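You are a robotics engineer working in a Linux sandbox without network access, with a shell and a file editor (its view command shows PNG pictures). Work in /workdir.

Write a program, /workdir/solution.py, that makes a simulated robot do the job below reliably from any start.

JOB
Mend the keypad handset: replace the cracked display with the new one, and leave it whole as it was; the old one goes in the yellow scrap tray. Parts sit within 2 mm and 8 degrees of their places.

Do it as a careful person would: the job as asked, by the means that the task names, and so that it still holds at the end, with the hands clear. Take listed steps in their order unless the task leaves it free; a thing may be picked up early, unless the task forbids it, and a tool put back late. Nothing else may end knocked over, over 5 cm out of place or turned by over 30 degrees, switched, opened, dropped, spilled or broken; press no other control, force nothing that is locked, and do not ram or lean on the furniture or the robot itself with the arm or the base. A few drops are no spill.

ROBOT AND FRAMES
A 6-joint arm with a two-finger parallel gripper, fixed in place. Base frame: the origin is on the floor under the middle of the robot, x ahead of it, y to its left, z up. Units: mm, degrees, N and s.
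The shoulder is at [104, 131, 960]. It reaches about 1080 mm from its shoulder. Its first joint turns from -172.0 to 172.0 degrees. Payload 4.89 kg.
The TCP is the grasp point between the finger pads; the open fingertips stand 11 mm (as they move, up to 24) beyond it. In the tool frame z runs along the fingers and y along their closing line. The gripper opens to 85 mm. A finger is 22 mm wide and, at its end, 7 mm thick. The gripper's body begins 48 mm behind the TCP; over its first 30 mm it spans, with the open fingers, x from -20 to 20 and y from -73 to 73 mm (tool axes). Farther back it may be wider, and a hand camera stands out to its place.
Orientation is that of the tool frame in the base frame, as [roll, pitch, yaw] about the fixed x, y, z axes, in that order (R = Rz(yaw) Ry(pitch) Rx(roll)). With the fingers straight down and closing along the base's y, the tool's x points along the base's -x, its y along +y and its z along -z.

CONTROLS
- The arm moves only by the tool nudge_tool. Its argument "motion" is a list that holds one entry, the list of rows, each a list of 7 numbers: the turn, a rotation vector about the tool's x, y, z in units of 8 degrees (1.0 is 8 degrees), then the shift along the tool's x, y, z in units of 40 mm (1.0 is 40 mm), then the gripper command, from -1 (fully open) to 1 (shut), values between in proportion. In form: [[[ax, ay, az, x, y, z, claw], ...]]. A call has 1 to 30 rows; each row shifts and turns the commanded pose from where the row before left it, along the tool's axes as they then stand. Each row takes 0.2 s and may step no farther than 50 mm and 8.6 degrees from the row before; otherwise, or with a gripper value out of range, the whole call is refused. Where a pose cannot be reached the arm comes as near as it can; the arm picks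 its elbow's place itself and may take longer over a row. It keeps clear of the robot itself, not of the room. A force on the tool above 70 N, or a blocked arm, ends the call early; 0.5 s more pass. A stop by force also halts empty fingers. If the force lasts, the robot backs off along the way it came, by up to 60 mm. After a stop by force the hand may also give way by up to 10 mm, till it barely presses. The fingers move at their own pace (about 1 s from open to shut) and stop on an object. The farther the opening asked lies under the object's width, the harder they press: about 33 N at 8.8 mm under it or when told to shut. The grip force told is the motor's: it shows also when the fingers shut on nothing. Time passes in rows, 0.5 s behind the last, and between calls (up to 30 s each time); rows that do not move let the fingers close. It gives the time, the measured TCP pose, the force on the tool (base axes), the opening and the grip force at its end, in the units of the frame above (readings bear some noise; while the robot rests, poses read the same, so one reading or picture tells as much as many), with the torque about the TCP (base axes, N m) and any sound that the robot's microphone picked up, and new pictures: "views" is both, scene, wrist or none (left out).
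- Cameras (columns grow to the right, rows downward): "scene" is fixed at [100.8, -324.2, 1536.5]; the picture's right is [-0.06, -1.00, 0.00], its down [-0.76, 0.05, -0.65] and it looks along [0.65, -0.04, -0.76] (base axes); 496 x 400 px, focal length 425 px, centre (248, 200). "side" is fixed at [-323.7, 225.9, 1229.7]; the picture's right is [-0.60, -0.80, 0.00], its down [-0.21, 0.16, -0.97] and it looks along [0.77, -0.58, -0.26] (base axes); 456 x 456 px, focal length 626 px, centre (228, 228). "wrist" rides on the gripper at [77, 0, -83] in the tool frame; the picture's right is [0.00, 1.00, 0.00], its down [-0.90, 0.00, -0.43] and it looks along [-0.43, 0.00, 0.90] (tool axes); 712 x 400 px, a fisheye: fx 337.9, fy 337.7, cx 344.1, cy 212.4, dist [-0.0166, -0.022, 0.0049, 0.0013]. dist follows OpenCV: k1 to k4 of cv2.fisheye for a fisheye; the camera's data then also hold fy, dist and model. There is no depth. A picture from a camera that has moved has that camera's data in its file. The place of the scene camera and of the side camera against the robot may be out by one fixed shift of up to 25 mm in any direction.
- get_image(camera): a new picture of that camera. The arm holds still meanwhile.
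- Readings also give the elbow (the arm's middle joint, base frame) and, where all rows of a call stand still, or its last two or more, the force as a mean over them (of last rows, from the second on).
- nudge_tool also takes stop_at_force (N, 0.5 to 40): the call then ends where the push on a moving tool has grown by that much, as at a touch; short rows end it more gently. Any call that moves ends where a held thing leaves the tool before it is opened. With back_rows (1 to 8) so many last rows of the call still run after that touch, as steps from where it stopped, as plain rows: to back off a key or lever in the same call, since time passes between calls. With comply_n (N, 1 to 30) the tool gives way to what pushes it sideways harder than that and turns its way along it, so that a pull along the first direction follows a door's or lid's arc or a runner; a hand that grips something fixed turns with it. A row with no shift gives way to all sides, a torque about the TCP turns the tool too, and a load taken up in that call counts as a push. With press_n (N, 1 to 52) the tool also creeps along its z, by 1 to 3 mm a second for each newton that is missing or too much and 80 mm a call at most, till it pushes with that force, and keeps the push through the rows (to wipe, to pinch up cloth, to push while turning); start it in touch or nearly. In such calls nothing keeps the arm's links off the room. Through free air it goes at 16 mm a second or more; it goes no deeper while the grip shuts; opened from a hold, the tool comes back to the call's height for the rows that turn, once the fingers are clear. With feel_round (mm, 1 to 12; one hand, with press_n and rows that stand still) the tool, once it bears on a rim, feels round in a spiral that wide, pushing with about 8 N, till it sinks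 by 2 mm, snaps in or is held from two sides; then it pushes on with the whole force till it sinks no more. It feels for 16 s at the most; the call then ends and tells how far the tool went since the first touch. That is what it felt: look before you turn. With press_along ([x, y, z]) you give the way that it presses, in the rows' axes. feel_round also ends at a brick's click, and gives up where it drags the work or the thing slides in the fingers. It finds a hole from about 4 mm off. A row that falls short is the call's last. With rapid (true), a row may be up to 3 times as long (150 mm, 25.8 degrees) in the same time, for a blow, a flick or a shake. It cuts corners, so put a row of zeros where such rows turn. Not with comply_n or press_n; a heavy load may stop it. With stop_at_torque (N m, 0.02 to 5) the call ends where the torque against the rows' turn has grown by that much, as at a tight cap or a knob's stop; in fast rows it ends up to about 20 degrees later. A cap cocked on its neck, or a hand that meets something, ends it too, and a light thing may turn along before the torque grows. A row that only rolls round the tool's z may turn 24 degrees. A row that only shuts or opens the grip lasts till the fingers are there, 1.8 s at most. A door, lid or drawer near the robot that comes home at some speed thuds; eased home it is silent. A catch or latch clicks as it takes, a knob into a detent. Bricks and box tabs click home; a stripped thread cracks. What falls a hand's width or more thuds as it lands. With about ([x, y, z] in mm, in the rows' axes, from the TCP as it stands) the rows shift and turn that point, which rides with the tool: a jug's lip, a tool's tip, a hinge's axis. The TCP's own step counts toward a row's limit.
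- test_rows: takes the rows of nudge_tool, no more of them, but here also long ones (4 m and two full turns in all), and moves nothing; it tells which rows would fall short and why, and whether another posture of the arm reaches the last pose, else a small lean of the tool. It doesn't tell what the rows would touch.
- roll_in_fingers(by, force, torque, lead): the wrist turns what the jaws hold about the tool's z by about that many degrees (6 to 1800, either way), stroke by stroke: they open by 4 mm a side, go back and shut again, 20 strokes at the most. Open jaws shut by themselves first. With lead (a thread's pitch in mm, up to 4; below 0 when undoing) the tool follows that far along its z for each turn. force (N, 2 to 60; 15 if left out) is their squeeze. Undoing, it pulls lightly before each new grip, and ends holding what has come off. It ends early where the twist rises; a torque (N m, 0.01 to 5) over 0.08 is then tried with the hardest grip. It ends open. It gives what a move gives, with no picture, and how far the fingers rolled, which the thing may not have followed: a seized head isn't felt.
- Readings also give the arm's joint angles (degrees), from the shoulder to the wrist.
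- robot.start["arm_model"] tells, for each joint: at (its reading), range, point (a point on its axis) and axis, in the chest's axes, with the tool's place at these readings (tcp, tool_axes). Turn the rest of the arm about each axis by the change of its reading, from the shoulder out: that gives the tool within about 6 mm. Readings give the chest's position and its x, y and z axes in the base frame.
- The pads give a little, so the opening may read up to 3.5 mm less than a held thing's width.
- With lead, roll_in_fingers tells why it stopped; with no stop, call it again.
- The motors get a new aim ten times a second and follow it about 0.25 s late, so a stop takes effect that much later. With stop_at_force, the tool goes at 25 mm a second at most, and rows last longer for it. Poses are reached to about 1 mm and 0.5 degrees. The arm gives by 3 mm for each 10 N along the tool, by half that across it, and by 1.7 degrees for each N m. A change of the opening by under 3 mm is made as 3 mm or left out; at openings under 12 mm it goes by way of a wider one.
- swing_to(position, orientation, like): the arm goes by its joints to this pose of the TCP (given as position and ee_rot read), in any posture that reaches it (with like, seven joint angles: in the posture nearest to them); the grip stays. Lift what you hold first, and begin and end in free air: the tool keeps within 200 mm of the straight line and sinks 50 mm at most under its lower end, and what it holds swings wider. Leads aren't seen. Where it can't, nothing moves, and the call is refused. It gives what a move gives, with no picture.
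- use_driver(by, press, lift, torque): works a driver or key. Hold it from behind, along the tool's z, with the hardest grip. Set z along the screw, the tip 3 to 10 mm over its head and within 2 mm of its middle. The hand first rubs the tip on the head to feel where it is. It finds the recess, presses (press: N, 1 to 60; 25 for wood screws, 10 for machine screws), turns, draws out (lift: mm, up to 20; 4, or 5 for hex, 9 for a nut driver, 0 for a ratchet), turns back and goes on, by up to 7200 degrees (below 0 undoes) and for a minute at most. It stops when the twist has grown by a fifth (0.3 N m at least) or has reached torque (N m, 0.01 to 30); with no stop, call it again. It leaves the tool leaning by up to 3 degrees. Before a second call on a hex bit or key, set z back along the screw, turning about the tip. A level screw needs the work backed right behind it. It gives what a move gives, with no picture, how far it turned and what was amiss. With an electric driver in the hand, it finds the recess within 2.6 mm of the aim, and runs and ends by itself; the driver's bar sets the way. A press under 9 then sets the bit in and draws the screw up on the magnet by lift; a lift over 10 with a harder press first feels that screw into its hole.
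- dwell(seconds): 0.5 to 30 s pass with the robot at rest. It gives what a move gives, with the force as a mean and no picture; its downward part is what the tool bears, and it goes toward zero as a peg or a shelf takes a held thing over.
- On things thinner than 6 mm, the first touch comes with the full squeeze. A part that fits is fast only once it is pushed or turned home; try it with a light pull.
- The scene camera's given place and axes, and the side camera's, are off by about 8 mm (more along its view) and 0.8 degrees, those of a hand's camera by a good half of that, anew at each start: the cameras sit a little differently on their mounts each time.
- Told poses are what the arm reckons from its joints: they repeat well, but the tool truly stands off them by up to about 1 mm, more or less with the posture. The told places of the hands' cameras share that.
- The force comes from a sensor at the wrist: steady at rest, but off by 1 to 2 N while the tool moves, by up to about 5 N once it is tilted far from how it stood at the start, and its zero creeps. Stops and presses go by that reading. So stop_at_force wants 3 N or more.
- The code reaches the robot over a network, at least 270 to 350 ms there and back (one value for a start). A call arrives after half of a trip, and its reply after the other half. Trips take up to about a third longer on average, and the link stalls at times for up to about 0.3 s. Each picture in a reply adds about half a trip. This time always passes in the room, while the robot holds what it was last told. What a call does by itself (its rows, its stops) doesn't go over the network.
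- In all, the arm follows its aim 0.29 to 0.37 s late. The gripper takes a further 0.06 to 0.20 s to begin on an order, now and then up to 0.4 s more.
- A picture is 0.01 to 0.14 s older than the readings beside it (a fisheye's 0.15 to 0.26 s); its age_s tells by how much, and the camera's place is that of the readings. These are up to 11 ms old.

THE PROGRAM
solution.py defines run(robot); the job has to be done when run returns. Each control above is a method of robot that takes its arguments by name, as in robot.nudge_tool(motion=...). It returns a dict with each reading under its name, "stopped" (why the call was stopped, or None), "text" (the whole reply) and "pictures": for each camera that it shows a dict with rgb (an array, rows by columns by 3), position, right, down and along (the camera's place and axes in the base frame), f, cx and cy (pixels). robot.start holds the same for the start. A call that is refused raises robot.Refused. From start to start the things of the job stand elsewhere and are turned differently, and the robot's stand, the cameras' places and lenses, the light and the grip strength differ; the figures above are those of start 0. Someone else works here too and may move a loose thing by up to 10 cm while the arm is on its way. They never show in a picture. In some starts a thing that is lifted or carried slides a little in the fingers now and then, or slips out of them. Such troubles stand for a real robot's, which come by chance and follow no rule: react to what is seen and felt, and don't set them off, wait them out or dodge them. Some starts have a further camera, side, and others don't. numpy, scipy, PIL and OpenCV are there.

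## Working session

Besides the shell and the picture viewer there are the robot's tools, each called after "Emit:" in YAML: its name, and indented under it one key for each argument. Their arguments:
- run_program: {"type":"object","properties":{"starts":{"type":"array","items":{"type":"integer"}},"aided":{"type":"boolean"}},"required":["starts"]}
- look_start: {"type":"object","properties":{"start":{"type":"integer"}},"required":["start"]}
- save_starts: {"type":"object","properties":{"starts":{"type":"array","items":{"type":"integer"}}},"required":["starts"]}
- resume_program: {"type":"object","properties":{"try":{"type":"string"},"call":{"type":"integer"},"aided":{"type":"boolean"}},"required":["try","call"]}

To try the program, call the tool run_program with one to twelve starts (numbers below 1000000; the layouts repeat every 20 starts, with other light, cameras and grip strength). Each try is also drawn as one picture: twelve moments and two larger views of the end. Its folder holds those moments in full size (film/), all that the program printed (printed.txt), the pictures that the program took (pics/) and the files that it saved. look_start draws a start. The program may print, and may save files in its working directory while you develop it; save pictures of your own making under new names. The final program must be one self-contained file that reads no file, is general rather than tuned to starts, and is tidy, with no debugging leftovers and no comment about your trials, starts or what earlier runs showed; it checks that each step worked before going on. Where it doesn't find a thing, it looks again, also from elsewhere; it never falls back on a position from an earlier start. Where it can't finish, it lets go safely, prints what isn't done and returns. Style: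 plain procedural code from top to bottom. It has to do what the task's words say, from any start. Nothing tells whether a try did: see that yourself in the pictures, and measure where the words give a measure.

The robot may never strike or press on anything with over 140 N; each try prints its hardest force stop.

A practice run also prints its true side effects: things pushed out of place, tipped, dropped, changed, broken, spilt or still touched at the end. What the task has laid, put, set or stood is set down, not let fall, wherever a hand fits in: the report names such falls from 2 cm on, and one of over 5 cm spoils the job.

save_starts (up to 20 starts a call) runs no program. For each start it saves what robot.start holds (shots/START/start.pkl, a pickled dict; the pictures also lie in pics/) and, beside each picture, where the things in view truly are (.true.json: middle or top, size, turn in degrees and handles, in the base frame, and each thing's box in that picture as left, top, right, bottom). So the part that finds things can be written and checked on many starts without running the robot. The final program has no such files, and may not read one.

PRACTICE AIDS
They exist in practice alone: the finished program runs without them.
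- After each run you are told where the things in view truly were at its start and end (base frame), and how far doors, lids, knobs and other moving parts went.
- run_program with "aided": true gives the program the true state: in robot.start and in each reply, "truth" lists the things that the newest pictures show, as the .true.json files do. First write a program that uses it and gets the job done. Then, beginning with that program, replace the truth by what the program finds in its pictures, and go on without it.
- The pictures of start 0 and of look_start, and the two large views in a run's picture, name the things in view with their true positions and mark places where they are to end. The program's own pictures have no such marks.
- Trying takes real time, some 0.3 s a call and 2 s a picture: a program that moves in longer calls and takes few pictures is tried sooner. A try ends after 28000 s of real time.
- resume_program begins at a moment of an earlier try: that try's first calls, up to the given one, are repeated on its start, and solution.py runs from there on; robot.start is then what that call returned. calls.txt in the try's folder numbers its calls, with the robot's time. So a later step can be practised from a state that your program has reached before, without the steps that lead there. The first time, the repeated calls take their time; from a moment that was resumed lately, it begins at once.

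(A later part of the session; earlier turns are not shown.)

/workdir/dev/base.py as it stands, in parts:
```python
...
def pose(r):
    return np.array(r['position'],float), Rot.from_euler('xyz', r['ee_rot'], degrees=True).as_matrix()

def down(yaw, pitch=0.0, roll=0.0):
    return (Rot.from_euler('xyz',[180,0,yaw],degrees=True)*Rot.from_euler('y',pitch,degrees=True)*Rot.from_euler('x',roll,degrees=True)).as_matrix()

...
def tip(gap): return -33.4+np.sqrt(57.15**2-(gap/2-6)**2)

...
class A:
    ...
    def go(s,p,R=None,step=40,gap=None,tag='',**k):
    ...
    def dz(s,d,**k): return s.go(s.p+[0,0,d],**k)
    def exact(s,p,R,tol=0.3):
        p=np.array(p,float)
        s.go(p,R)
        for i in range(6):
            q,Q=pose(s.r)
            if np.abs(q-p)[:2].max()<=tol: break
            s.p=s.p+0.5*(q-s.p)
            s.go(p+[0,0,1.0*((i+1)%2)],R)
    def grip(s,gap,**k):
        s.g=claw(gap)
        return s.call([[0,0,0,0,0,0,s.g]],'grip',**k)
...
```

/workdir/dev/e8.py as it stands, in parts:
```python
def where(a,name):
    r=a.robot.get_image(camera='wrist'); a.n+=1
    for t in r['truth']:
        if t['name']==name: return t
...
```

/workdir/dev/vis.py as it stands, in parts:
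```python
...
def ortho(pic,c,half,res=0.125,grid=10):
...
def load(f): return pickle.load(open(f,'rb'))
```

```bash
cd /workdir; cat > dev/e10.py <<'EOF'
np.set_printoptions(suppress=True)
import builtins
LOG=[]
def print(*x): LOG.append(' '.join(str(v) for v in x))
def run(robot):
    try: job(robot)
    except Exception as e:
        import traceback; print(traceback.format_exc())
    open('log.txt','w').write('\n'.join(LOG)); pickle.dump(SH,open('shots.pkl','wb'))
SH=[]; T={}
def job(robot):
    a=A(robot); D=down(90)
    def look(tag,name=None):
        r=robot.get_image(camera='wrist'); a.n+=1
        d={k:a.r[k] for k in ('position','ee_rot','finger_gap')}; d.update(tag=tag,pic=r['pictures']['wrist'],truth=r['truth']); SH.append(d)
        for t in r['truth']:
            if 'centre' in t:
                o=T.get(t['name'])
                if o and t['name']!=name and np.linalg.norm(np.subtract(o['centre'],t['centre']))>2.5 and not (name and 'bezel' in name and 'window' in t['name']) and not (name and 'cover' in name and 'window' in t['name']): print('MOVED',tag,t['name'],o['centre'],o['yaw'],'->',t['centre'],t['yaw'],t['tilt'])
                T[t['name']]=t
            else: T[t['name']]=t
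        if name:
            t=T[name]; p,R=pose(a.r)
            print('   SEE',tag,name,t['centre'],t['yaw'],t['tilt'],'inhand',np.round(R.T@(np.array(t['centre'])-p),1))
            return np.array(t['centre'],float),t['yaw']
    def near(y,ref=90): return ref+(y-ref+90)%180-90
    def pick(name,w,h,under,ref=90,lift=None):
        c=np.array(T[name]['centre'],float); y=near(T[name]['yaw']+270,ref)
        a.go([a.p[0],a.p[1],max(a.p[2],815)])
        a.go([c[0],c[1],815],down(y),gap=85); c,y=look('over',name); y=near(y+270,ref)
        a.go([c[0],c[1],c[2]+tip(w)+12],down(y),gap=w+9); c,y=look('near',name); y=near(y+270,ref)
        a.exact([c[0],c[1],c[2]+tip(w)+6],down(y),0.4)
        a.go([c[0],c[1],T[name]['foot_top_z'][0]+0.6+tip(w)],step=2,stop_at_force=4)
        a.grip(w-under,comply_n=2); look('gripped',name)
        z=a.p[2]
        a.dz(6,step=1.5); a.go([a.p[0],a.p[1],lift+tip(w)],step=5); look('lifted',name)
        if abs(a.r['finger_gap']-w)>2: raise RuntimeError('lost')
    def put(name,w,c,yaw,zb,f=4):
        a.go([c[0],c[1],a.p[2]],down(yaw),step=15); look('carried',name)
        if abs(a.r['finger_gap']-w)>2: raise RuntimeError('lost')
        a.go([c[0],c[1],zb+tip(w)+6],step=8); q,_=look('hover',name)
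        e=np.array([c[0]-q[0],c[1]-q[1],0]); e=np.where(np.abs(e)>1.1,e,0)
        a.exact(np.array([c[0],c[1],zb+tip(w)+6])+e,down(yaw),0.35)
        a.dz(-10,step=1,stop_at_force=4); look('touch',name)
        if f>4: a.dz(-10,step=1,stop_at_force=f); look('pressed',name)
        a.grip(w+9); a.go([a.p[0],a.p[1],max(a.p[2]+15,800)],step=8); look('put',name)
    for t in robot.start['truth']: T[t['name']]=t
    H=np.array(T['red front cover']['centre'],float)
    a.go([a.p[0],a.p[1],max(a.p[2],1000)])
    a.go([H[0]-30,H[1]+80,1000],D); look('survey')
    a.go([H[0],H[1],860],D); look('cal0')
    a.go([H[0],H[1],812],down(170)); look('cal1')
    a.go([H[0],H[1],812],down(10)); look('cal2')
    a.go([H[0],H[1]-30,812],down(90,15)); look('cal3')
    C,B,O,N='red front cover','white display bezel','cracked display','new display'
    S=H+[0,-23,0]
    pick(C,48,9,9,lift=779); put(C,48,H+[-110,115,0],180,743)
    pick(B,41,6,5,lift=773); put(B,41,H+[-152,0,0],90,743)
    pick(O,34,4,5,lift=778); put(O,34,np.array(T['scrap']['top'])+[-20,12,0],90,747)
    pick(N,34,4,5,lift=773); put(N,34,S,90,765)
    pick(B,41,6,5,lift=773); put(B,41,S,90,765)
    pick(C,48,9,9,ref=180,lift=779); put(C,48,H,90,765,f=20)
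    a.go([H[0],H[1],830],gap=85); look('end')
    print('DONE')
EOF
cat dev/base.py dev/e10.py > solution.py
```

```text
(no output)
```

Emit:
run_program:
  starts: [1,2,3,4,5,6,7,8]
  aided: true

```text
start 1: the program ran to its end; ended at 104 s after 72 calls; force stops 0; side effects: none; picture: runs/012_start1/film.png
truly, at the start (base frame, mm): rubber keypad middle [635.0, -444.0, 769.0], turned 180.0 degrees; new display middle [525.0, -418.0, 752.0], turned -177.0 degrees; white display bezel middle [635.0, -496.0, 768.0], turned 180.0 degrees; clear display window middle [635.0, -496.0, 771.0], turned 180.0 degrees; red front cover middle [635.0, -473.0, 769.0], turned 180.0 degrees; cracked display middle [635.0, -496.0, 767.0], turned 180.0 degrees; scrap top [790.0, -398.0, 747.0], turned 180.0 degrees
truly, at the end (base frame, mm): rubber keypad middle [635.0, -444.0, 769.0], turned 180.0 degrees; new display middle [525.0, -421.0, 752.0], turned -179.0 degrees; white display bezel middle [483.0, -473.0, 746.0], turned 180.0 degrees; clear display window middle [483.0, -473.0, 749.0], turned 180.0 degrees; red front cover middle [525.0, -357.0, 747.0], turned -90.0 degrees; cracked display middle [714.0, -479.0, 745.0], turned -163.0 degrees; scrap top [790.0, -398.0, 747.0], turned 180.0 degrees; clamped keypad handset middle [635.0, -473.0, 755.0], turned 180.0 degrees; green parts mat middle [635.0, -463.0, 745.0], turned -180.0 degrees; yellow scrap tray middle [790.0, -398.0, 752.0], turned 180.0 degrees; keypad handset leaflet middle [721.0, -720.0, 873.0], turned -178.0 degrees

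start 2: the program ran to its end; ended at 228 s after 170 calls; force stops 0; side effects: none; picture: runs/012_start2/film.png
truly, at the start (base frame, mm): rubber keypad middle [685.0, -544.0, 769.0], turned 180.0 degrees; new display middle [575.0, -518.0, 752.0], turned -177.0 degrees; white display bezel middle [685.0, -596.0, 768.0], turned 180.0 degrees; clear display window middle [685.0, -596.0, 771.0], turned 180.0 degrees; red front cover middle [685.0, -573.0, 769.0], turned 180.0 degrees; cracked display middle [685.0, -596.0, 767.0], turned 180.0 degrees; scrap top [840.0, -498.0, 747.0], turned 180.0 degrees
truly, at the end (base frame, mm): rubber keypad middle [685.0, -545.0, 769.0], turned 180.0 degrees; new display middle [685.0, -596.0, 767.0], turned 180.0 degrees; white display bezel middle [685.0, -597.0, 769.0], turned -180.0 degrees; clear display window middle [685.0, -597.0, 772.0], turned 180.0 degrees; red front cover middle [685.0, -573.0, 771.0], turned -180.0 degrees; cracked display middle [820.0, -488.0, 749.0], turned -180.0 degrees; scrap top [840.0, -498.0, 747.0], turned -180.0 degrees; clamped keypad handset middle [685.0, -573.0, 755.0], turned -180.0 degrees; green parts mat middle [685.0, -563.0, 745.0], turned 180.0 degrees; yellow scrap tray middle [840.0, -498.0, 752.0], turned -180.0 degrees; keypad handset leaflet middle [651.0, -852.0, 873.0], turned 178.0 degrees; aluminium phone mould middle [685.0, -718.0, 473.0], turned -180.0 degrees; blue parts mat middle [685.0, -738.0, 465.0], turned -180.0 degrees

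start 3: the program ran to its end; ended at 107 s after 77 calls; force stops 0; side effects: none; picture: runs/012_start3/film.png
truly, at the start (base frame, mm): rubber keypad middle [585.0, -444.0, 769.0], turned 180.0 degrees; new display middle [475.0, -418.0, 752.0], turned -177.0 degrees; white display bezel middle [585.0, -496.0, 768.0], turned 180.0 degrees; clear display window middle [585.0, -496.0, 771.0], turned 180.0 degrees; red front cover middle [585.0, -473.0, 769.0], turned 180.0 degrees; cracked display middle [585.0, -496.0, 767.0], turned 180.0 degrees; scrap top [740.0, -398.0, 747.0], turned 180.0 degrees; red phone middle [-60.0, -651.0, 807.0], turned 180.0 degrees; blue phone middle [-138.0, -651.0, 807.0], turned -180.0 degrees; yellow phone middle [-216.0, -651.0, 807.0], turned 180.0 degrees; charging chart middle [-255.0, -850.0, 925.0], turned 180.0 degrees
truly, at the end (base frame, mm): rubber keypad middle [585.0, -445.0, 769.0], turned -180.0 degrees; new display middle [474.0, -421.0, 752.0], turned -180.0 degrees; white display bezel middle [433.0, -474.0, 746.0], turned 180.0 degrees; clear display window middle [433.0, -474.0, 749.0], turned -180.0 degrees; red front cover middle [475.0, -358.0, 747.0], turned -90.0 degrees; cracked display middle [585.0, -496.0, 767.0], turned 180.0 degrees; scrap top [740.0, -398.0, 747.0], turned 180.0 degrees; clamped keypad handset middle [585.0, -473.0, 755.0], turned -180.0 degrees; green parts mat middle [585.0, -463.0, 745.0], turned -180.0 degrees; yellow scrap tray middle [740.0, -398.0, 752.0], turned 180.0 degrees; keypad handset leaflet middle [601.0, -764.0, 873.0], turned 173.0 degrees

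start 4: the program ran to its end; ended at 215 s after 164 calls; force stops 0; side effects: none; picture: runs/012_start4/film.png
truly, at the start (base frame, mm): rubber keypad middle [635.0, -544.0, 769.0], turned 180.0 degrees; new display middle [525.0, -518.0, 752.0], turned -177.0 degrees; white display bezel middle [635.0, -596.0, 768.0], turned 180.0 degrees; clear display window middle [635.0, -596.0, 771.0], turned 180.0 degrees; red front cover middle [635.0, -573.0, 769.0], turned 180.0 degrees; cracked display middle [635.0, -596.0, 767.0], turned 180.0 degrees; scrap top [790.0, -498.0, 747.0], turned 180.0 degrees
truly, at the end (base frame, mm): rubber keypad middle [635.0, -545.0, 769.0], turned -180.0 degrees; new display middle [635.0, -596.0, 767.0], turned -180.0 degrees; white display bezel middle [635.0, -596.0, 768.0], turned -180.0 degrees; clear display window middle [635.0, -596.0, 771.0], turned -180.0 degrees; red front cover middle [635.0, -573.0, 771.0], turned -180.0 degrees; cracked display middle [770.0, -486.0, 749.0], turned -180.0 degrees; scrap top [790.0, -498.0, 747.0], turned 180.0 degrees; clamped keypad handset middle [635.0, -573.0, 755.0], turned -180.0 degrees; green parts mat middle [635.0, -563.0, 745.0], turned 180.0 degrees; yellow scrap tray middle [790.0, -498.0, 752.0], turned 180.0 degrees; keypad handset leaflet middle [648.0, -845.0, 873.0], turned 174.0 degrees; blue parts mat middle [635.0, -738.0, 465.0], turned -180.0 degrees

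start 5: the program ran to its end; ended at 208 s after 157 calls; force stops 0; side effects: none; picture: runs/012_start5/film.png
truly, at the start (base frame, mm): rubber keypad middle [635.0, -494.0, 769.0], turned 180.0 degrees; new display middle [525.0, -468.0, 752.0], turned -177.0 degrees; white display bezel middle [635.0, -546.0, 768.0], turned 180.0 degrees; clear display window middle [635.0, -546.0, 771.0], turned 180.0 degrees; red front cover middle [635.0, -523.0, 769.0], turned 180.0 degrees; cracked display middle [635.0, -546.0, 767.0], turned 180.0 degrees; scrap top [790.0, -448.0, 747.0], turned 180.0 degrees; red phone middle [-10.0, -701.0, 807.0], turned 180.0 degrees; blue phone middle [-88.0, -701.0, 807.0], turned -180.0 degrees; yellow phone middle [-166.0, -701.0, 807.0], turned 180.0 degrees
truly, at the end (base frame, mm): rubber keypad middle [635.0, -495.0, 769.0], turned -180.0 degrees; new display middle [635.0, -546.0, 767.0], turned 180.0 degrees; white display bezel middle [634.0, -546.0, 769.0], turned 180.0 degrees; clear display window middle [634.0, -546.0, 772.0], turned 180.0 degrees; red front cover middle [635.0, -524.0, 771.0], turned 180.0 degrees; cracked display middle [771.0, -437.0, 749.0], turned -180.0 degrees; scrap top [790.0, -448.0, 747.0], turned 180.0 degrees; clamped keypad handset middle [635.0, -523.0, 755.0], turned 180.0 degrees; green parts mat middle [635.0, -513.0, 745.0], turned 180.0 degrees; yellow scrap tray middle [790.0, -448.0, 752.0], turned 180.0 degrees; keypad handset leaflet middle [634.0, -795.0, 873.0], turned -170.0 degrees; aluminium phone mould middle [635.0, -668.0, 473.0], turned -180.0 degrees; green logic board middle [485.0, -613.0, 472.0], turned -177.0 degrees; blue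 parts mat middle [635.0, -688.0, 465.0], turned -180.0 degrees

start 6: the program ran to its end; ended at 149 s after 100 calls; force stops 0; side effects: none; picture: runs/012_start6/film.png
truly, at the start (base frame, mm): rubber keypad middle [535.0, -494.0, 769.0], turned 180.0 degrees; new display middle [425.0, -468.0, 752.0], turned -177.0 degrees; white display bezel middle [535.0, -546.0, 768.0], turned 180.0 degrees; clear display window middle [535.0, -546.0, 771.0], turned 180.0 degrees; red front cover middle [535.0, -523.0, 769.0], turned 180.0 degrees; cracked display middle [535.0, -546.0, 767.0], turned 180.0 degrees; scrap top [690.0, -448.0, 747.0], turned 180.0 degrees; clamped keypad handset middle [535.0, -523.0, 755.0], turned 180.0 degrees; green parts mat middle [535.0, -513.0, 745.0], turned 180.0 degrees; yellow scrap tray middle [690.0, -448.0, 752.0], turned 180.0 degrees
truly, at the end (base frame, mm): rubber keypad middle [535.0, -494.0, 769.0], turned -180.0 degrees; new display middle [422.0, -471.0, 752.0], turned -179.0 degrees; white display bezel middle [382.0, -523.0, 746.0], turned 180.0 degrees; clear display window middle [382.0, -523.0, 749.0], turned 180.0 degrees; red front cover middle [424.0, -408.0, 747.0], turned -90.0 degrees; cracked display middle [670.0, -436.0, 749.0], turned 180.0 degrees; scrap top [690.0, -448.0, 747.0], turned 180.0 degrees; green parts mat middle [535.0, -513.0, 745.0], turned -180.0 degrees; clamped keypad handset middle [535.0, -523.0, 755.0], turned -180.0 degrees; yellow scrap tray middle [690.0, -448.0, 752.0], turned 180.0 degrees; keypad handset leaflet middle [499.0, -795.0, 873.0], turned 171.0 degrees

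start 7: the program ran to its end; ended at 222 s after 164 calls; force stops 0; side effects: none; picture: runs/012_start7/film.png
truly, at the start (base frame, mm): rubber keypad middle [585.0, -444.0, 769.0], turned 180.0 degrees; new display middle [475.0, -418.0, 752.0], turned -177.0 degrees; white display bezel middle [585.0, -496.0, 768.0], turned 180.0 degrees; clear display window middle [585.0, -496.0, 771.0], turned 180.0 degrees; red front cover middle [585.0, -473.0, 769.0], turned 180.0 degrees; cracked display middle [585.0, -496.0, 767.0], turned 180.0 degrees; scrap top [740.0, -398.0, 747.0], turned 180.0 degrees
truly, at the end (base frame, mm): rubber keypad middle [585.0, -445.0, 769.0], turned -180.0 degrees; new display middle [585.0, -496.0, 767.0], turned -180.0 degrees; white display bezel middle [585.0, -496.0, 768.0], turned 180.0 degrees; clear display window middle [585.0, -496.0, 771.0], turned 180.0 degrees; red front cover middle [585.0, -473.0, 769.0], turned -180.0 degrees; cracked display middle [720.0, -386.0, 749.0], turned 180.0 degrees; scrap top [740.0, -398.0, 747.0], turned -180.0 degrees; clamped keypad handset middle [585.0, -473.0, 755.0], turned -180.0 degrees; green parts mat middle [585.0, -463.0, 745.0], turned -180.0 degrees; yellow scrap tray middle [740.0, -398.0, 752.0], turned -180.0 degrees; keypad handset leaflet middle [715.0, -775.0, 873.0], turned -169.0 degrees

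start 8: the program ran to its end; ended at 236 s after 166 calls; force stops 0; side effects: none; picture: runs/012_start8/film.png
truly, at the start (base frame, mm): rubber keypad middle [585.0, -544.0, 769.0], turned 180.0 degrees; new display middle [475.0, -518.0, 752.0], turned -177.0 degrees; clear display window middle [585.0, -596.0, 771.0], turned 180.0 degrees; red front cover middle [585.0, -573.0, 769.0], turned 180.0 degrees; cracked display middle [585.0, -596.0, 767.0], turned 180.0 degrees; scrap top [740.0, -498.0, 747.0], turned 180.0 degrees; red phone middle [-60.0, -751.0, 807.0], turned 180.0 degrees; blue phone middle [-138.0, -751.0, 807.0], turned -180.0 degrees; yellow phone middle [-216.0, -751.0, 807.0], turned 180.0 degrees
truly, at the end (base frame, mm): rubber keypad middle [585.0, -545.0, 769.0], turned -180.0 degrees; new display middle [585.0, -596.0, 767.0], turned 180.0 degrees; white display bezel middle [585.0, -595.0, 769.0], turned 180.0 degrees; clear display window middle [585.0, -595.0, 772.0], turned 180.0 degrees; red front cover middle [585.0, -574.0, 771.0], turned -180.0 degrees; cracked display middle [720.0, -486.0, 749.0], turned -180.0 degrees; scrap top [740.0, -498.0, 747.0], turned -180.0 degrees; clamped keypad handset middle [585.0, -573.0, 755.0], turned 180.0 degrees; green parts mat middle [585.0, -563.0, 745.0], turned 180.0 degrees; yellow scrap tray middle [740.0, -498.0, 752.0], turned -180.0 degrees; keypad handset leaflet middle [565.0, -864.0, 873.0], turned -168.0 degrees
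```

```bash
cd /workdir; grep -H MOVED runs/012*/log.txt | cut -c6-170; for s in 1 3 6; do echo == $s; grep -v -E '^(Trace|  File|    [a-z])' runs/012_start$s/log.txt | tail -9 | sed -E 's/ T \[[^]]*\]//; s/ rot \[[^]]*\]//' | cut -c1-190; done
```

```text
012_start1/log.txt:MOVED put new display [525.0, -418.0, 752.0] -177.0 -> [525.0, -421.0, 752.0] -179.0 0
012_start3/log.txt:MOVED put new display [475.0, -418.0, 752.0] -177.0 -> [474.0, -421.0, 752.0] -180.0 0
012_start4/log.txt:MOVED put new display [525.0, -518.0, 752.0] -177.0 -> [525.0, -521.0, 752.0] -178.0 0
012_start5/log.txt:MOVED put new display [525.0, -468.0, 752.0] -177.0 -> [525.0, -471.0, 752.0] -178.0 0
012_start6/log.txt:MOVED put new display [425.0, -468.0, 752.0] -177.0 -> [425.0, -471.0, 752.0] -179.0 0
012_start7/log.txt:MOVED put new display [475.0, -418.0, 752.0] -177.0 -> [475.0, -421.0, 752.0] -179.0 0
012_start8/log.txt:MOVED put new display [475.0, -518.0, 752.0] -177.0 -> [475.0, -521.0, 752.0] -179.0 0
== 1
#68  t 98.8 p [634.7, -495.8, 794.4] F [0.3, 0.0, 0.2] gap 34.0 24.8 
#69  t 100.3 p [634.8, -495.6, 800.7] F [0.0, 1.0, 0.4] gap 34.0 25.0 
   SEE lifted cracked display [635.0, -496.0, 778.0] -180.0 0 inhand [-0.2  0.2 22.7]
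#71  t 103.2 p [699.6, -443.5, 800.8] F [0.3, 0.6, 0.4] gap 28.8 0.0 ['stopped in row 6: the held thing left the tool; the commanded pose is now the measured one']
   SEE carried cracked display [714.0, -479.0, 745.0] -163.0 0 inhand [-35.5  14.3  55.9]
         ~~~^^^^^^^
                             ~~~^^^^^^^^^^^^^^^^^^^^^^^^^^^^^^^^^^^^^^^^^^^^^^^^^^^^
                                   ^^^^^^^^^^^^^^^^^^^^^^^^^^
RuntimeError: lost
== 3
#73 grip t 102.8 p [584.9, -496.4, 791.6] F [1.0, 0.6, 0.8] gap 29.3 0.1 
   SEE gripped cracked display [585.0, -496.0, 767.0] -180.0 0 inhand [ 0.4  0.1 24.6]
#75  t 105.2 p [584.8, -496.4, 797.1] F [0.4, 0.0, 0.6] gap 29.3 0.1 
#76  t 106.3 p [584.7, -496.3, 800.1] F [0.2, -0.1, -0.3] gap 29.3 0.0 
   SEE lifted cracked display [585.0, -496.0, 767.0] 180.0 0 inhand [ 0.2  0.2 33.1]
         ~~~^^^^^^^
    ~~~~^^^^^^^^^^^^^^^^^^^
                                   ^^^^^^^^^^^^^^^^^^^^^^^^^^
RuntimeError: lost
== 6
#96 grip t 143.9 p [426.5, -471.4, 776.9] F [0.2, 0.4, 2.6] gap 27.5 1.9 
   SEE gripped new display [423.0, -471.0, 753.0] -179.0 7 inhand [ 0.5 -3.4 23.9]
#98  t 146.1 p [425.7, -471.1, 781.7] F [0.0, 0.1, -0.4] gap 29.9 0.1 ['stopped in row 4: the held thing left the tool; the commanded pose is now the measured one']
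#99  t 147.7 p [425.5, -471.1, 795.5] F [-0.3, -0.3, -0.3] gap 30.3 0.0 
   SEE lifted new display [422.0, -471.0, 752.0] -179.0 0 inhand [ 0.2 -3.4 43.5]
         ~~~^^^^^^^
    ~~~~^^^^^^^^^^^^^^^^^^^
                                   ^^^^^^^^^^^^^^^^^^^^^^^^^^
RuntimeError: lost
```

```bash
cd /workdir; F='s/ T \[[^]]*\]//; s/ rot \[[^]]*\]//; s/stopped in row/stop/; s/: the force on the tool.*//'; echo == 3;  grep -E '^#(6[6-9]|7[0-3]) ' runs/012_start3/log.txt | sed -E "$F" | cut -c1-150; echo == 6; grep -E '^#(9[2-6]) ' runs/012_start6/log.txt | sed -E "$F" | cut -c1-150; for s in 2 4 7; do echo == $s; grep -E -B1 "SEE (touch|pressed|gripped)" runs/012_start$s/log.txt | grep -v '^--' | sed -E "$F" | sed -E 's/#[0-9]+ (grip)? ?t [0-9.]+ //; s/(white|red front) //' | paste - - | cut -c1-200; done
```

```text
== 3
#66  t 91.5 p [432.8, -473.2, 814.6] F [0.3, 0.1, 0.3] gap 49.9 0.1 
#67  t 93.3 p [585.6, -496.1, 815.3] F [-0.1, 0.2, 0.7] gap 84.7 0.1 
#69  t 95.7 p [585.0, -496.4, 802.1] F [0.5, -0.2, 0.0] gap 43.2 0.0 
#71  t 97.3 p [584.8, -496.4, 795.7] F [0.1, 0.3, 0.1] gap 43.2 0.0 
#72  t 99.0 p [585.0, -496.4, 789.3] F [0.7, 0.5, 0.6] gap 43.2 0.0 
#73 grip t 102.8 p [584.9, -496.4, 791.6] F [1.0, 0.6, 0.8] gap 29.3 0.1 
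== 6
#92  t 138.1 p [425.1, -471.3, 787.2] F [0.3, 0.2, 0.7] gap 43.5 0.0 
#94  t 140.1 p [425.0, -471.4, 780.7] F [-0.7, 0.4, 0.4] gap 43.5 0.1 
#95  t 142.0 p [425.2, -471.6, 774.5] F [-0.2, 0.0, 0.4] gap 43.5 0.0 
#96 grip t 143.9 p [426.5, -471.4, 776.9] F [0.2, 0.4, 2.6] gap 27.5 1.9 
== 2
p [685.1, -572.6, 786.6] F [0.1, 0.2, 0.4] gap 48.1 31.7 	   SEE gripped cover [685.0, -573.0, 769.0] 180.0 0 inhand [-0.4 -0.1 17.6]
p [575.1, -458.1, 767.5] F [-0.4, -0.2, 1.0] gap 48.1 31.3 ['stop 5	   SEE touch cover [576.0, -458.0, 747.0] -90.0 0 inhand [-0.9  0.1 20.5]
p [685.3, -596.5, 787.7] F [-0.1, 0.1, 0.6] gap 41.6 24.5 	   SEE gripped display bezel [685.0, -596.0, 768.0] -180.0 0 inhand [ 0.5 -0.3 19.7]
p [532.8, -575.1, 765.9] F [-0.8, -0.6, 0.9] gap 41.6 24.4 ['stop 7	   SEE touch display bezel [533.0, -574.0, 746.0] 180.0 0 inhand [ 1.1  0.2 19.9]
p [685.1, -596.5, 788.2] F [0.0, 0.1, 1.5] gap 34.0 20.5 	   SEE gripped cracked display [685.0, -596.0, 767.0] 180.0 0 inhand [ 0.5 -0.1 21.2]
p [820.0, -488.0, 770.3] F [-0.3, -0.4, 1.2] gap 34.0 20.3 ['stop 10	   SEE touch cracked display [820.0, -488.0, 749.0] -180.0 0 inhand [ 0.  -0.  21.3]
p [574.9, -518.9, 773.5] F [-0.6, -0.1, 0.6] gap 34.0 18.5 	   SEE gripped new display [575.0, -519.0, 752.0] -178.0 1 inhand [-0.1  0.1 21.5]
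p [685.3, -595.8, 788.7] F [-0.5, -0.1, 1.6] gap 34.0 18.6 ['stop 9	   SEE touch new display [685.0, -596.0, 768.0] 180.0 2 inhand [-0.2 -0.4 20.7]
p [533.1, -573.8, 766.1] F [-0.6, 0.2, 3.0] gap 41.2 24.9 	   SEE gripped display bezel [533.0, -574.0, 746.0] 180.0 0 inhand [-0.2 -0.1 20.1]
p [684.9, -596.0, 789.8] F [-0.1, 0.3, 1.3] gap 41.2 24.5 ['stop 7	   SEE touch display bezel [685.0, -597.0, 770.0] 180.0 0 inhand [-1.   0.1 19.8]
p [575.4, -458.0, 764.9] F [-2.4, 1.6, 5.0] gap 48.1 31.2 	   SEE gripped cover [575.0, -458.0, 747.0] -90.0 0 inhand [ 0.2  0.  17.9]
p [684.8, -573.3, 788.5] F [0.1, -0.6, 1.3] gap 48.1 31.0 ['stop 8	   SEE touch cover [685.0, -573.0, 771.0] -179.0 1 inhand [ 0.3  0.1 17.5]
p [685.0, -573.4, 788.2] F [-2.4, 3.2, 19.0] gap 48.1 31.3 	   SEE pressed cover [685.0, -574.0, 771.0] -180.0 1 inhand [-0.5 -0.  17.2]
== 4
p [634.8, -573.4, 786.5] F [-0.3, -2.8, 0.4] gap 48.0 42.9 	   SEE gripped cover [635.0, -573.0, 769.0] 180.0 0 inhand [ 0.4  0.2 17.5]
p [524.5, -457.8, 764.7] F [0.4, -0.5, 0.7] gap 48.0 43.1 ['stop 9	   SEE touch cover [525.0, -458.0, 748.0] -90.0 0 inhand [-0.5 -0.2 16.7]
p [635.1, -595.9, 787.7] F [-0.4, 0.1, 2.8] gap 41.6 25.6 	   SEE gripped display bezel [636.0, -596.0, 768.0] 180.0 0 inhand [-0.2  0.8 19.7]
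p [483.5, -572.9, 766.1] F [0.2, -0.7, 1.1] gap 41.2 24.8 ['stop 9	   SEE touch display bezel [484.0, -573.0, 746.0] -180.0 1 inhand [-0.   0.5 20.1]
p [634.8, -595.9, 788.7] F [-0.1, -0.3, 2.9] gap 34.0 24.9 	   SEE gripped cracked display [635.0, -596.0, 767.0] 180.0 0 inhand [-0.2  0.2 21.7]
p [769.9, -485.8, 770.5] F [-0.7, -0.5, 0.6] gap 34.0 25.6 ['stop 9	   SEE touch cracked display [770.0, -486.0, 749.0] -180.0 0 inhand [-0.1  0.2 21.5]
p [525.0, -520.7, 773.0] F [0.1, -0.3, 0.4] gap 34.0 25.4 	   SEE gripped new display [525.0, -521.0, 752.0] -178.0 3 inhand [-0.3 -0.  21. ]
p [635.0, -595.9, 788.4] F [-0.1, -0.7, 0.9] gap 34.0 25.2 ['stop 8	   SEE touch new display [635.0, -596.0, 768.0] -180.0 3 inhand [-0.1 -0.1 20.4]
p [484.2, -573.1, 765.7] F [-0.4, -0.4, 0.8] gap 41.2 25.6 	   SEE gripped display bezel [485.0, -574.0, 746.0] 180.0 0 inhand [-0.9  0.8 19.7]
p [635.0, -595.7, 787.7] F [-0.1, -0.2, 1.1] gap 41.2 25.9 ['stop 9	   SEE touch display bezel [635.0, -596.0, 768.0] 180.0 0 inhand [-0.3 -0.  19.7]
p [525.4, -457.9, 765.3] F [-0.4, -0.6, 1.6] gap 48.0 42.4 	   SEE gripped cover [525.0, -458.0, 748.0] -90.0 0 inhand [ 0.3 -0.2 17.3]
p [634.7, -573.4, 788.1] F [-0.4, -0.4, 1.4] gap 48.0 42.9 ['stop 8	   SEE touch cover [635.0, -573.0, 771.0] -180.0 0 inhand [ 0.4  0.2 17.1]
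p [635.0, -573.6, 787.6] F [-1.4, 0.4, 18.5] gap 48.0 43.8 	   SEE pressed cover [636.0, -573.0, 770.0] -180.0 1 inhand [ 0.7  0.8 17.6]
== 7
p [584.8, -473.0, 787.1] F [-0.5, 0.2, 0.7] gap 48.0 37.0 	   SEE gripped cover [585.0, -473.0, 769.0] -180.0 0 inhand [ 0.1  0.2 18.1]
p [475.3, -357.8, 765.1] F [-0.3, -0.5, 0.8] gap 48.0 37.3 ['stop 7	   SEE touch cover [475.0, -358.0, 748.0] -90.0 0 inhand [ 0.3 -0.3 17.1]
p [585.1, -496.3, 787.7] F [-1.0, -0.7, 0.9] gap 41.2 21.8 	   SEE gripped display bezel [585.0, -496.0, 768.0] -180.0 0 inhand [ 0.4 -0.1 19.7]
p [432.8, -473.2, 766.2] F [-0.9, 0.0, 0.8] gap 41.2 21.9 ['stop 8	   SEE touch display bezel [433.0, -473.0, 746.0] 180.0 1 inhand [ 0.1  0.1 20.2]
p [585.2, -496.1, 788.7] F [-0.8, -0.3, 0.7] gap 34.0 18.8 	   SEE gripped cracked display [585.0, -496.0, 767.0] 180.0 0 inhand [ 0.1 -0.2 21.7]
p [719.5, -386.0, 770.6] F [-0.3, -0.5, 1.6] gap 34.0 18.3 ['stop 8	   SEE touch cracked display [720.0, -386.0, 749.0] 180.0 0 inhand [ 0.1  0.5 21.6]
p [475.1, -421.1, 773.3] F [-0.5, 0.2, 0.4] gap 34.0 18.1 	   SEE gripped new display [475.0, -421.0, 753.0] -179.0 3 inhand [ 0.  -0.1 20.3]
p [584.8, -496.2, 788.5] F [-0.7, 0.1, 0.6] gap 34.0 17.5 ['stop 10	   SEE touch new display [585.0, -496.0, 768.0] -180.0 4 inhand [ 0.3  0.2 20.5]
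p [432.9, -472.5, 765.5] F [-1.0, -0.1, 0.9] gap 41.2 22.1 	   SEE gripped display bezel [433.0, -473.0, 746.0] 180.0 0 inhand [-0.5  0.1 19.5]
p [585.0, -496.4, 787.7] F [-1.0, -0.2, 1.0] gap 41.2 21.7 ['stop 8	   SEE touch display bezel [585.0, -496.0, 768.0] 180.0 0 inhand [ 0.4  0.  19.7]
p [474.6, -357.9, 764.4] F [-0.6, 0.0, 0.1] gap 48.0 37.1 	   SEE gripped cover [475.0, -358.0, 748.0] -90.0 0 inhand [-0.3 -0.1 16.4]
p [585.0, -473.1, 787.8] F [-0.5, 0.0, 1.3] gap 48.0 36.9 ['stop 8	   SEE touch cover [585.0, -473.0, 771.0] -180.0 1 inhand [ 0.   0.  16.8]
p [585.0, -472.7, 786.6] F [0.2, 0.2, 0.7] gap 48.0 37.6 ['heard: snap', 'stop 10	   SEE pressed cover [585.0, -473.0, 769.0] -180.0 0 inhand [-0.3  0.  17.6]
```

```bash
cd /workdir; python3 -c "
import sys; sys.path.insert(0,'dev')
from vis import *
S=load('runs/012_start7/shots.pkl')
print([(i,s['tag']) for i,s in enumerate(S)])
H=np.array([585,-473,0.])
def g(im): return np.clip(255*(im/255.)**0.7,0,255).astype(np.uint8)
a=ortho(S[4]['pic'],H+[0,0,774],[32,75],0.11,5)
b=ortho(S[6]['pic'],H+[0,0,774],[32,75],0.11,5)
c=ortho(S[14]['pic'],H+[0,0,771.5],[32,75],0.11,5)
cv2.imwrite('pics/o.png',g(np.hstack([a,b,c])))
"
```

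```text
[(0, 'survey'), (1, 'cal0'), (2, 'cal1'), (3, 'cal2'), (4, 'cal3'), (5, 'over'), (6, 'near'), (7, 'gripped'), (8, 'lifted'), (9, 'carried'), (10, 'hover'), (11, 'touch'), (12, 'put'), (13, 'over'), (14, 'near'), (15, 'gripped'), (16, 'lifted'), (17, 'carried'), (18, 'hover'), (19, 'touch'), (20, 'put'), (21, 'over'), (22, 'near'), (23, 'gripped'), (24, 'lifted'), (25, 'carried'), (26, 'hover'), (27, 'touch'), (28, 'put'), (29, 'over'), (30, 'near'), (31, 'gripped'), (32, 'lifted'), (33, 'carried'), (34, 'hover'), (35, 'touch'), (36, 'put'), (37, 'over'), (38, 'near'), (39, 'gripped'), (40, 'lifted'), (41, 'carried'), (42, 'hover'), (43, 'touch'), (44, 'put'), (45, 'over'), (46, 'near'), (47, 'gripped'), (48, 'lifted'), (49, 'carried'), (50, 'hover'), (51, 'touch'), (52, 'pressed'), (53, 'put'), (54, 'end')]
```

View /workdir/pics/o.png

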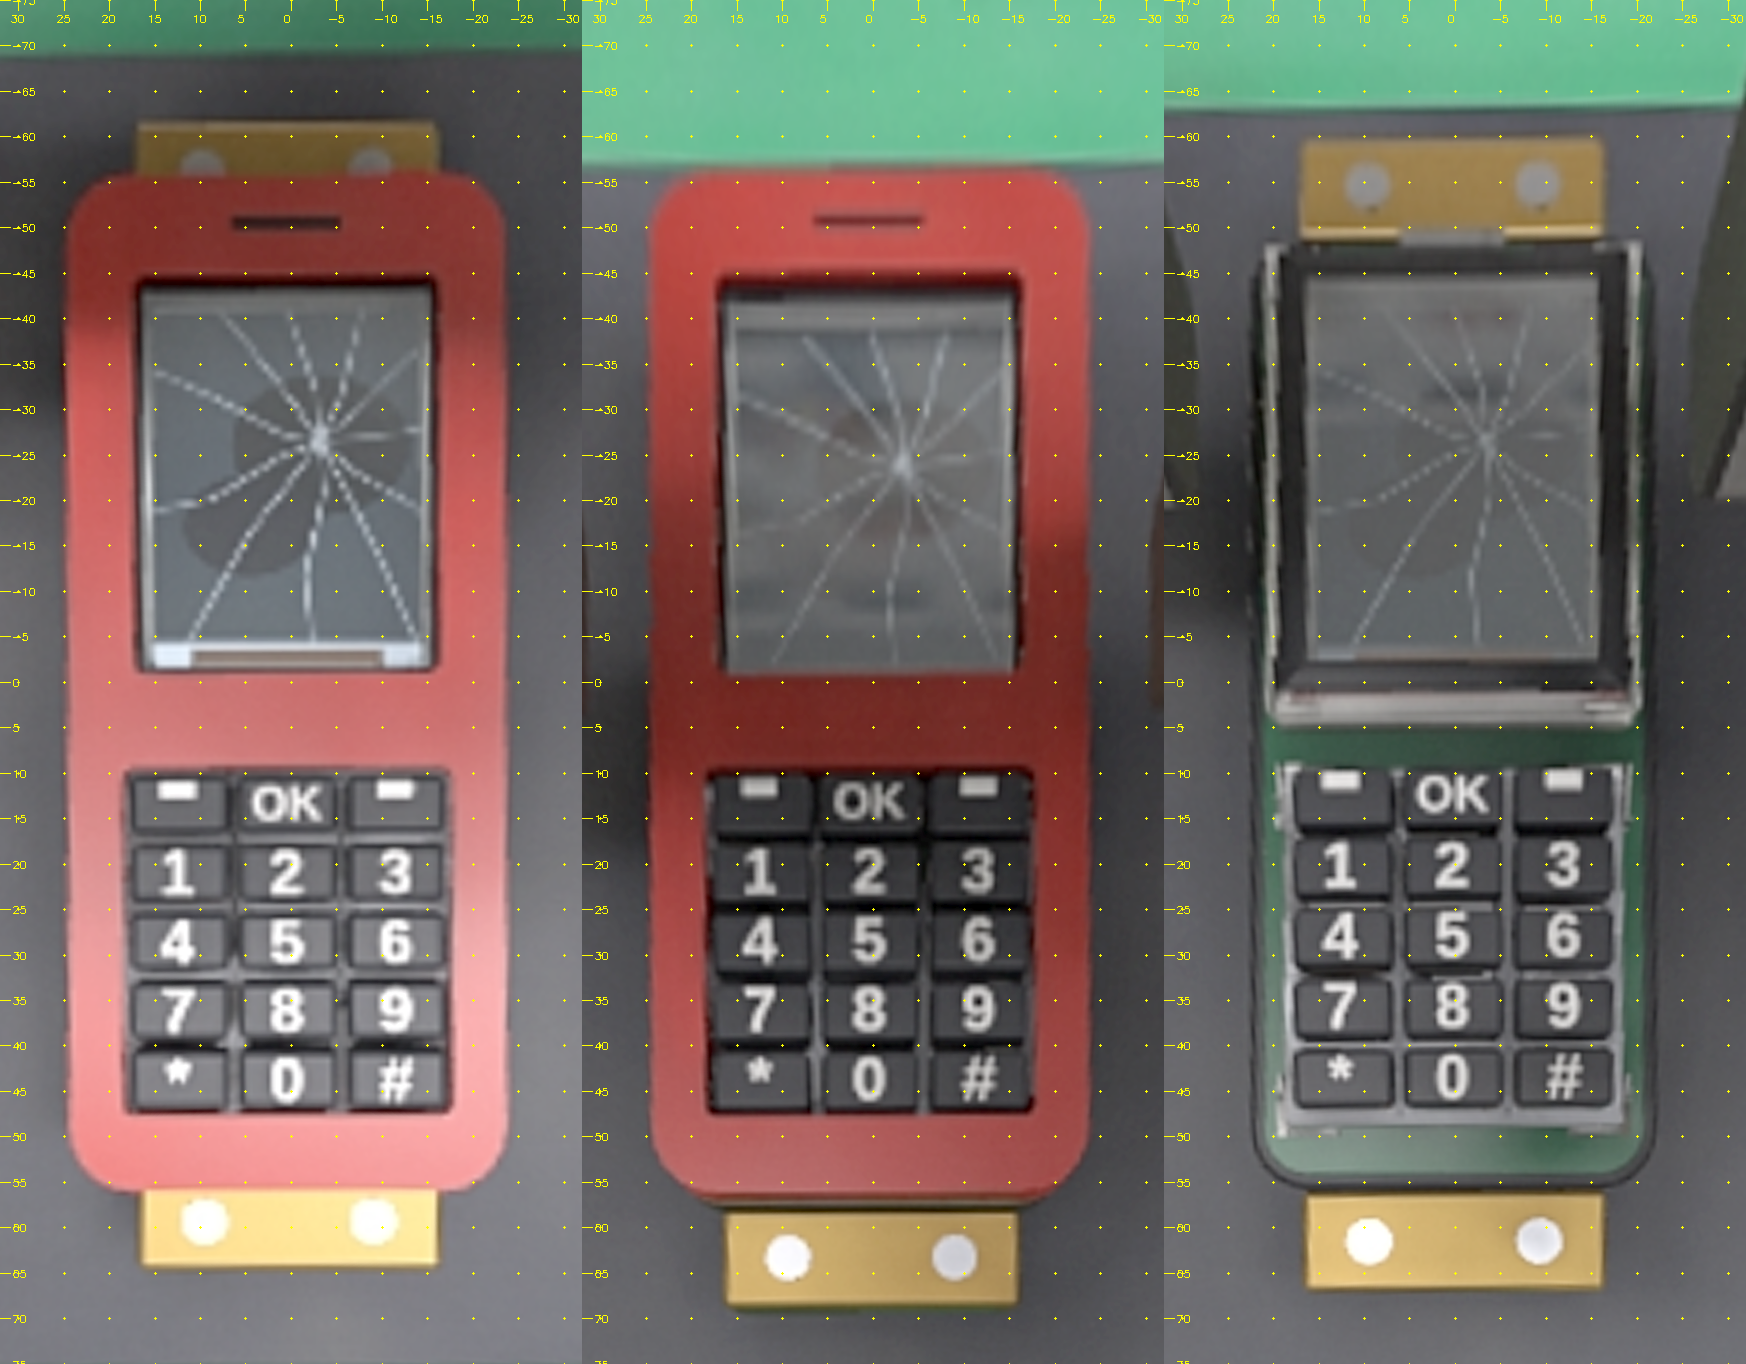

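```bash
cd /workdir; cat > dev/fit.py <<'EOF'
import numpy as np, cv2
from scipy.spatial.transform import Rotation as Rot
from scipy.optimize import least_squares
from scipy.ndimage import gaussian_filter1d

LIGHT=(0.33,0.34,0.33); RED=(1.0,-1.3,0.3); GREEN=(-1.0,1.3,-0.3); WARM=(0.8,0.2,-1.0)
def frame(p=(0,0,0),rv=(0,0,0)):
    T=np.eye(4); T[:3,:3]=Rot.from_rotvec(rv,degrees=True).as_matrix(); T[:3,3]=p; return T
def apply(T,P): return P@T[:3,:3].T+T[:3,3]
def outline(x0,x1,half,z,tint,sign=1,corner=1.0,wall=False,step=2.0,sides='fbs',tag=0):
    rows=[]
    xs=np.linspace(x0+corner,x1-corner,max(2,int((x1-x0-2*corner)/step)+1))
    ys=np.linspace(-half+corner,half-corner,max(2,int((2*half-2*corner)/step)+1))
    if 's' in sides: rows+=[(x,s*half,z,0,s,0) for s in (1,-1) for x in xs]
    if 'f' in sides: rows+=[(x1,y,z,1,0,0) for y in ys]
    if 'b' in sides: rows+=[(x0,y,z,-1,0,0) for y in ys]
    return np.array([r+tuple(sign*np.array(tint))+(wall,tag) for r in rows],float)
def tip(gap): return -33.4+np.sqrt(57.15**2-(gap/2-6)**2)
def view_of(s):
    pic=s['pic']; T=np.eye(4); T[:3,:3]=np.array([pic['right'],pic['down'],pic['along']]).T; T[:3,3]=pic['position']
    T[:3,:3]=Rot.from_matrix(T[:3,:3]).as_matrix()
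    tool=np.eye(4); tool[:3,:3]=Rot.from_euler('xyz',s['ee_rot'],degrees=True).as_matrix(); tool[:3,3]=s['position']
    return dict(pic=pic,rgb=pic['rgb'].astype(np.float32),told=T,cam=T,tool=tool,gap=s['finger_gap'])
def project(v,P,cam=None):
    cam=v['cam'] if cam is None else cam; pic=v['pic']
    d=(P-cam[:3,3])@cam[:3,:3]; x,y,z=d[...,0],d[...,1],d[...,2]
    r=np.hypot(x,y)+1e-9; t=np.arctan2(r,z); k=pic['dist']; t2=t*t
    s=t*(1+t2*(k[0]+t2*(k[1]+t2*(k[2]+t2*k[3]))))/r
    return np.stack([pic['cx']+pic['f']*s*x,pic['cy']+pic['fy']*s*y],-1)
def seen(v,P):
    uv=project(v,P); h,w=v['rgb'].shape[:2]
    ok=(uv[...,0]>4)&(uv[...,0]<w-5)&(uv[...,1]>4)&(uv[...,1]<h-5)&(np.hypot(uv[...,0]-v['pic']['cx'],uv[...,1]-v['pic']['cy'])<335)
    inv=np.linalg.inv(v['tool']); Q=apply(inv,P); c=apply(inv,v['cam'][:3,3]); g=v['gap']/2; e=tip(v['gap'])
    for lo,hi in (((-12,g-0.8,-60),(12,g+8.5,e+0.8)),((-9,g,-60),(9,g+17,e-7)),((-20,g+3,-60),(20,g+50,e-33))):
        for s in (1,-1):
            m=np.array([1,s,1]); d=(Q-c)*m+1e-9; a=(np.array(lo)-c*m)/d; b=(np.array(hi)-c*m)/d
            t0=np.minimum(a,b).max(-1); t1=np.maximum(a,b).min(-1)
            ok&=~((t0<t1)&(t0<1))
    return ok
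def sample(v,uv): 
    uv=uv.astype(np.float32); return cv2.remap(v['rgb'],uv[...,0],uv[...,1],cv2.INTER_CUBIC)
def match(v,model,T,reach):
    P=apply(T,model[:,:3]); N=model[:,3:6]@T[:3,:3].T
    to=v['cam'][:3,3]-P; to/=np.linalg.norm(to,axis=1)[:,None]
    ok=seen(v,P)&~((model[:,9]>0)&((to*N).sum(1)>0.02))
    idx=np.nonzero(ok)[0]
    if len(idx)==0: return idx,np.zeros((0,2)),np.zeros((0,2)),np.zeros(0),0
    P,N=P[ok],N[ok]; uv=project(v,P); t=project(v,P+0.5*np.cross(N,T[:3,2]))-uv; t/=np.linalg.norm(t,axis=1)[:,None]
    n=np.stack([t[:,1],-t[:,0]],1); n*=np.sign(((project(v,P+0.5*N)-uv)*n).sum(1))[:,None]
    s=np.arange(-reach-3,reach+3.01,0.25)
    prof=sum(sample(v,uv[:,None]+s[None,:,None]*n[:,None]+k*t[:,None]) for k in (-2,-1,0,1,2))/5
    d=-gaussian_filter1d((prof*model[ok,None,6:9]).sum(-1),2.5,axis=1,order=1)*4
    d=d[:,11:-11]; s=s[11:-11]
    w=d*np.exp(-0.5*(s/reach)**2)
    w=np.where((d>=np.roll(d,1,1))&(d>=np.roll(d,-1,1)),w,-1); w[:,[0,-1]]=-1
    j=np.clip(w.argmax(1),1,len(s)-2); i=np.arange(len(j)); a,b,c=d[i,j-1],d[i,j],d[i,j+1]
    off=s[j]+0.25*np.clip(0.5*(a-c)/(a-2*b+c-1e-9),-1,1)
    good=(w[i,j]>0)&(b>2)
    return idx[good],(uv+off[:,None]*n)[good],n[good],np.tanh(b[good]/10),len(idx)
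EOF
cat > dev/geo.py <<'EOF'
import sys; sys.path.insert(0,'/workdir/dev')
from fit import *; import pickle
np.set_printoptions(suppress=True,precision=2,linewidth=200)
G0=dict(px=85,py=55,pz=-16,b0=56,b1=67,by=18,bz=-4,cx=56,cy=24,cz=8.6,d0=-44.7,d1=-1.2,dy=16.7,k0=9.6,k1=47.4,ky=18)
def handset(g,ref=None):
    m=[outline(-g['px'],g['px'],g['py'],g['pz'],GREEN,-1,9,True,tag=0),
       outline(g['b0'],g['b1'],g['by'],g['bz'],WARM,1,1.5,True,sides='fs',tag=1),outline(-g['b1'],-g['b0'],g['by'],g['bz'],WARM,1,1.5,True,sides='bs',tag=1),
       outline(-g['cx'],g['cx'],g['cy'],g['cz'],RED,1,9,True,tag=2),outline(g['d0'],g['d1'],g['dy'],g['cz'],RED,-1,2,tag=3),outline(g['k0'],g['k1'],g['ky'],g['cz'],RED,-1,2,tag=4)]
    return np.vstack(m)
M0=handset(G0); K=list(G0)
J={}
for k in K:
    g=dict(G0); g[k]+=1e-4; m=handset(g)
    if m.shape!=M0.shape: g[k]-=2e-4; m=handset(g); J[k]=(M0-m)[:,:3]/1e-4
    else: J[k]=(m-M0)[:,:3]/1e-4
for st in range(1,9):
    S=pickle.load(open(f'/workdir/runs/012_start{st}/shots.pkl','rb'))
    H=[t for t in S[1]['truth'] if 'cover' in t['name']][0]['centre']
    V=[view_of(s) for s in S[1:7]]
    free=[k for k in K if k not in ('cz','b0')]
    x=np.zeros(10+len(free))
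    def un(x):
        M=M0.copy()
        for k,d in zip(free,x[10:]): M[:,:3]+=J[k]*d
        return frame(x[:3],x[3:6]),frame([H[0]+x[6],H[1]+x[7],765+x[8]],[0,0,90+x[9]]),M
    for reach in (12,6,3,2,2):
        C,T,M=un(x); ms=[]
        for v in V: v['cam']=v['told']@C; ms.append(match(v,M,T,reach))
        def res(x):
            C,T,M=un(x)
            return np.concatenate([((project(v,apply(T,M[i,:3]),v['told']@C)-q)*n).sum(1)*w for v,(i,q,n,w,_) in zip(V,ms)]+[x[10:]*(3 if reach>5 else 0.05),x[:6]*0.05])
        r=least_squares(res,x,loss='cauchy',f_scale=reach/5); x=r.x
    print(st,'cam',x[:6],'H',x[6:10],'rms',np.median(abs(r.fun)).round(2)); print('    ',{k:float(round(G0[k]+d,2)) for k,d in zip(free,x[10:])})
EOF
python3 dev/geo.py
```

```text
1 cam [ 1.13 -0.45  7.34  0.18  0.94 -1.5 ] H [-0.05 -0.16  1.21  1.18] rms 0.18
     {'px': 84.77, 'py': 54.77, 'pz': -14.81, 'b1': 67.32, 'by': 17.53, 'bz': -1.5, 'cx': 55.9, 'cy': 24.06, 'd0': -44.33, 'd1': -1.09, 'dy': 16.73, 'k0': 9.41, 'k1': 47.57, 'ky': 18.06}
2 cam [-3.25  4.31 -5.2   0.17 -0.24  0.7 ] H [ 0.   -0.01  0.74 -1.08] rms 0.17
     {'px': 84.92, 'py': 54.9, 'pz': -14.81, 'b1': 67.56, 'by': 17.63, 'bz': -1.62, 'cx': 56.12, 'cy': 24.17, 'd0': -44.64, 'd1': -1.14, 'dy': 16.75, 'k0': 9.37, 'k1': 47.57, 'ky': 18.08}
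3 cam [ 0.35 -3.99  0.7  -0.04  0.06 -0.83] H [-0.12  0.46 -0.48  0.47] rms 0.2
     {'px': 84.69, 'py': 54.75, 'pz': -14.63, 'b1': 67.67, 'by': 17.73, 'bz': -2.05, 'cx': 55.96, 'cy': 24.2, 'd0': -44.45, 'd1': -1.17, 'dy': 16.72, 'k0': 9.36, 'k1': 47.41, 'ky': 17.98}
4 cam [ 0.87 -4.41  9.8   0.21  0.01  0.08] H [-0.3   1.67  1.71 -0.05] rms 0.19
     {'px': 83.23, 'py': 60.58, 'pz': -31.5, 'b1': 65.22, 'by': 17.59, 'bz': -2.14, 'cx': 53.64, 'cy': 23.98, 'd0': -46.44, 'd1': -3.14, 'dy': 16.72, 'k0': 7.3, 'k1': 45.34, 'ky': 18.0}
5 cam [-1.77  2.94  3.9   0.12 -0.47  0.32] H [ 1.   -0.1   0.93 -0.71] rms 0.16
     {'px': 85.36, 'py': 55.16, 'pz': -14.96, 'b1': 68.06, 'by': 17.81, 'bz': -1.98, 'cx': 56.36, 'cy': 24.31, 'd0': -44.69, 'd1': -1.1, 'dy': 16.83, 'k0': 9.54, 'k1': 47.78, 'ky': 18.12}
6 cam [-0.68 -1.9   1.25  0.37 -0.   -0.35] H [ 0.11 -0.12  0.04  0.59] rms 0.15
     {'px': 84.9, 'py': 54.87, 'pz': -14.8, 'b1': 67.57, 'by': 17.65, 'bz': -1.64, 'cx': 56.04, 'cy': 24.2, 'd0': -44.53, 'd1': -1.18, 'dy': 16.73, 'k0': 9.41, 'k1': 47.49, 'ky': 18.02}
7 cam [-1.94  0.22 -0.05  0.2   0.6  -0.39] H [0.03 0.3  0.17 0.7 ] rms 0.13
     {'px': 84.93, 'py': 54.95, 'pz': -14.95, 'b1': 67.71, 'by': 17.7, 'bz': -2.18, 'cx': 56.01, 'cy': 24.11, 'd0': -44.59, 'd1': -1.12, 'dy': 16.8, 'k0': 9.32, 'k1': 47.6, 'ky': 18.14}
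8 cam [-2.36  3.5   5.42 -0.1   0.2  -0.08] H [0.06 0.01 0.57 0.08] rms 0.14
     {'px': 84.65, 'py': 54.74, 'pz': -14.91, 'b1': 67.4, 'by': 17.56, 'bz': -1.91, 'cx': 55.83, 'cy': 24.01, 'd0': -44.38, 'd1': -1.08, 'dy': 16.72, 'k0': 9.4, 'k1': 47.45, 'ky': 18.05}
```

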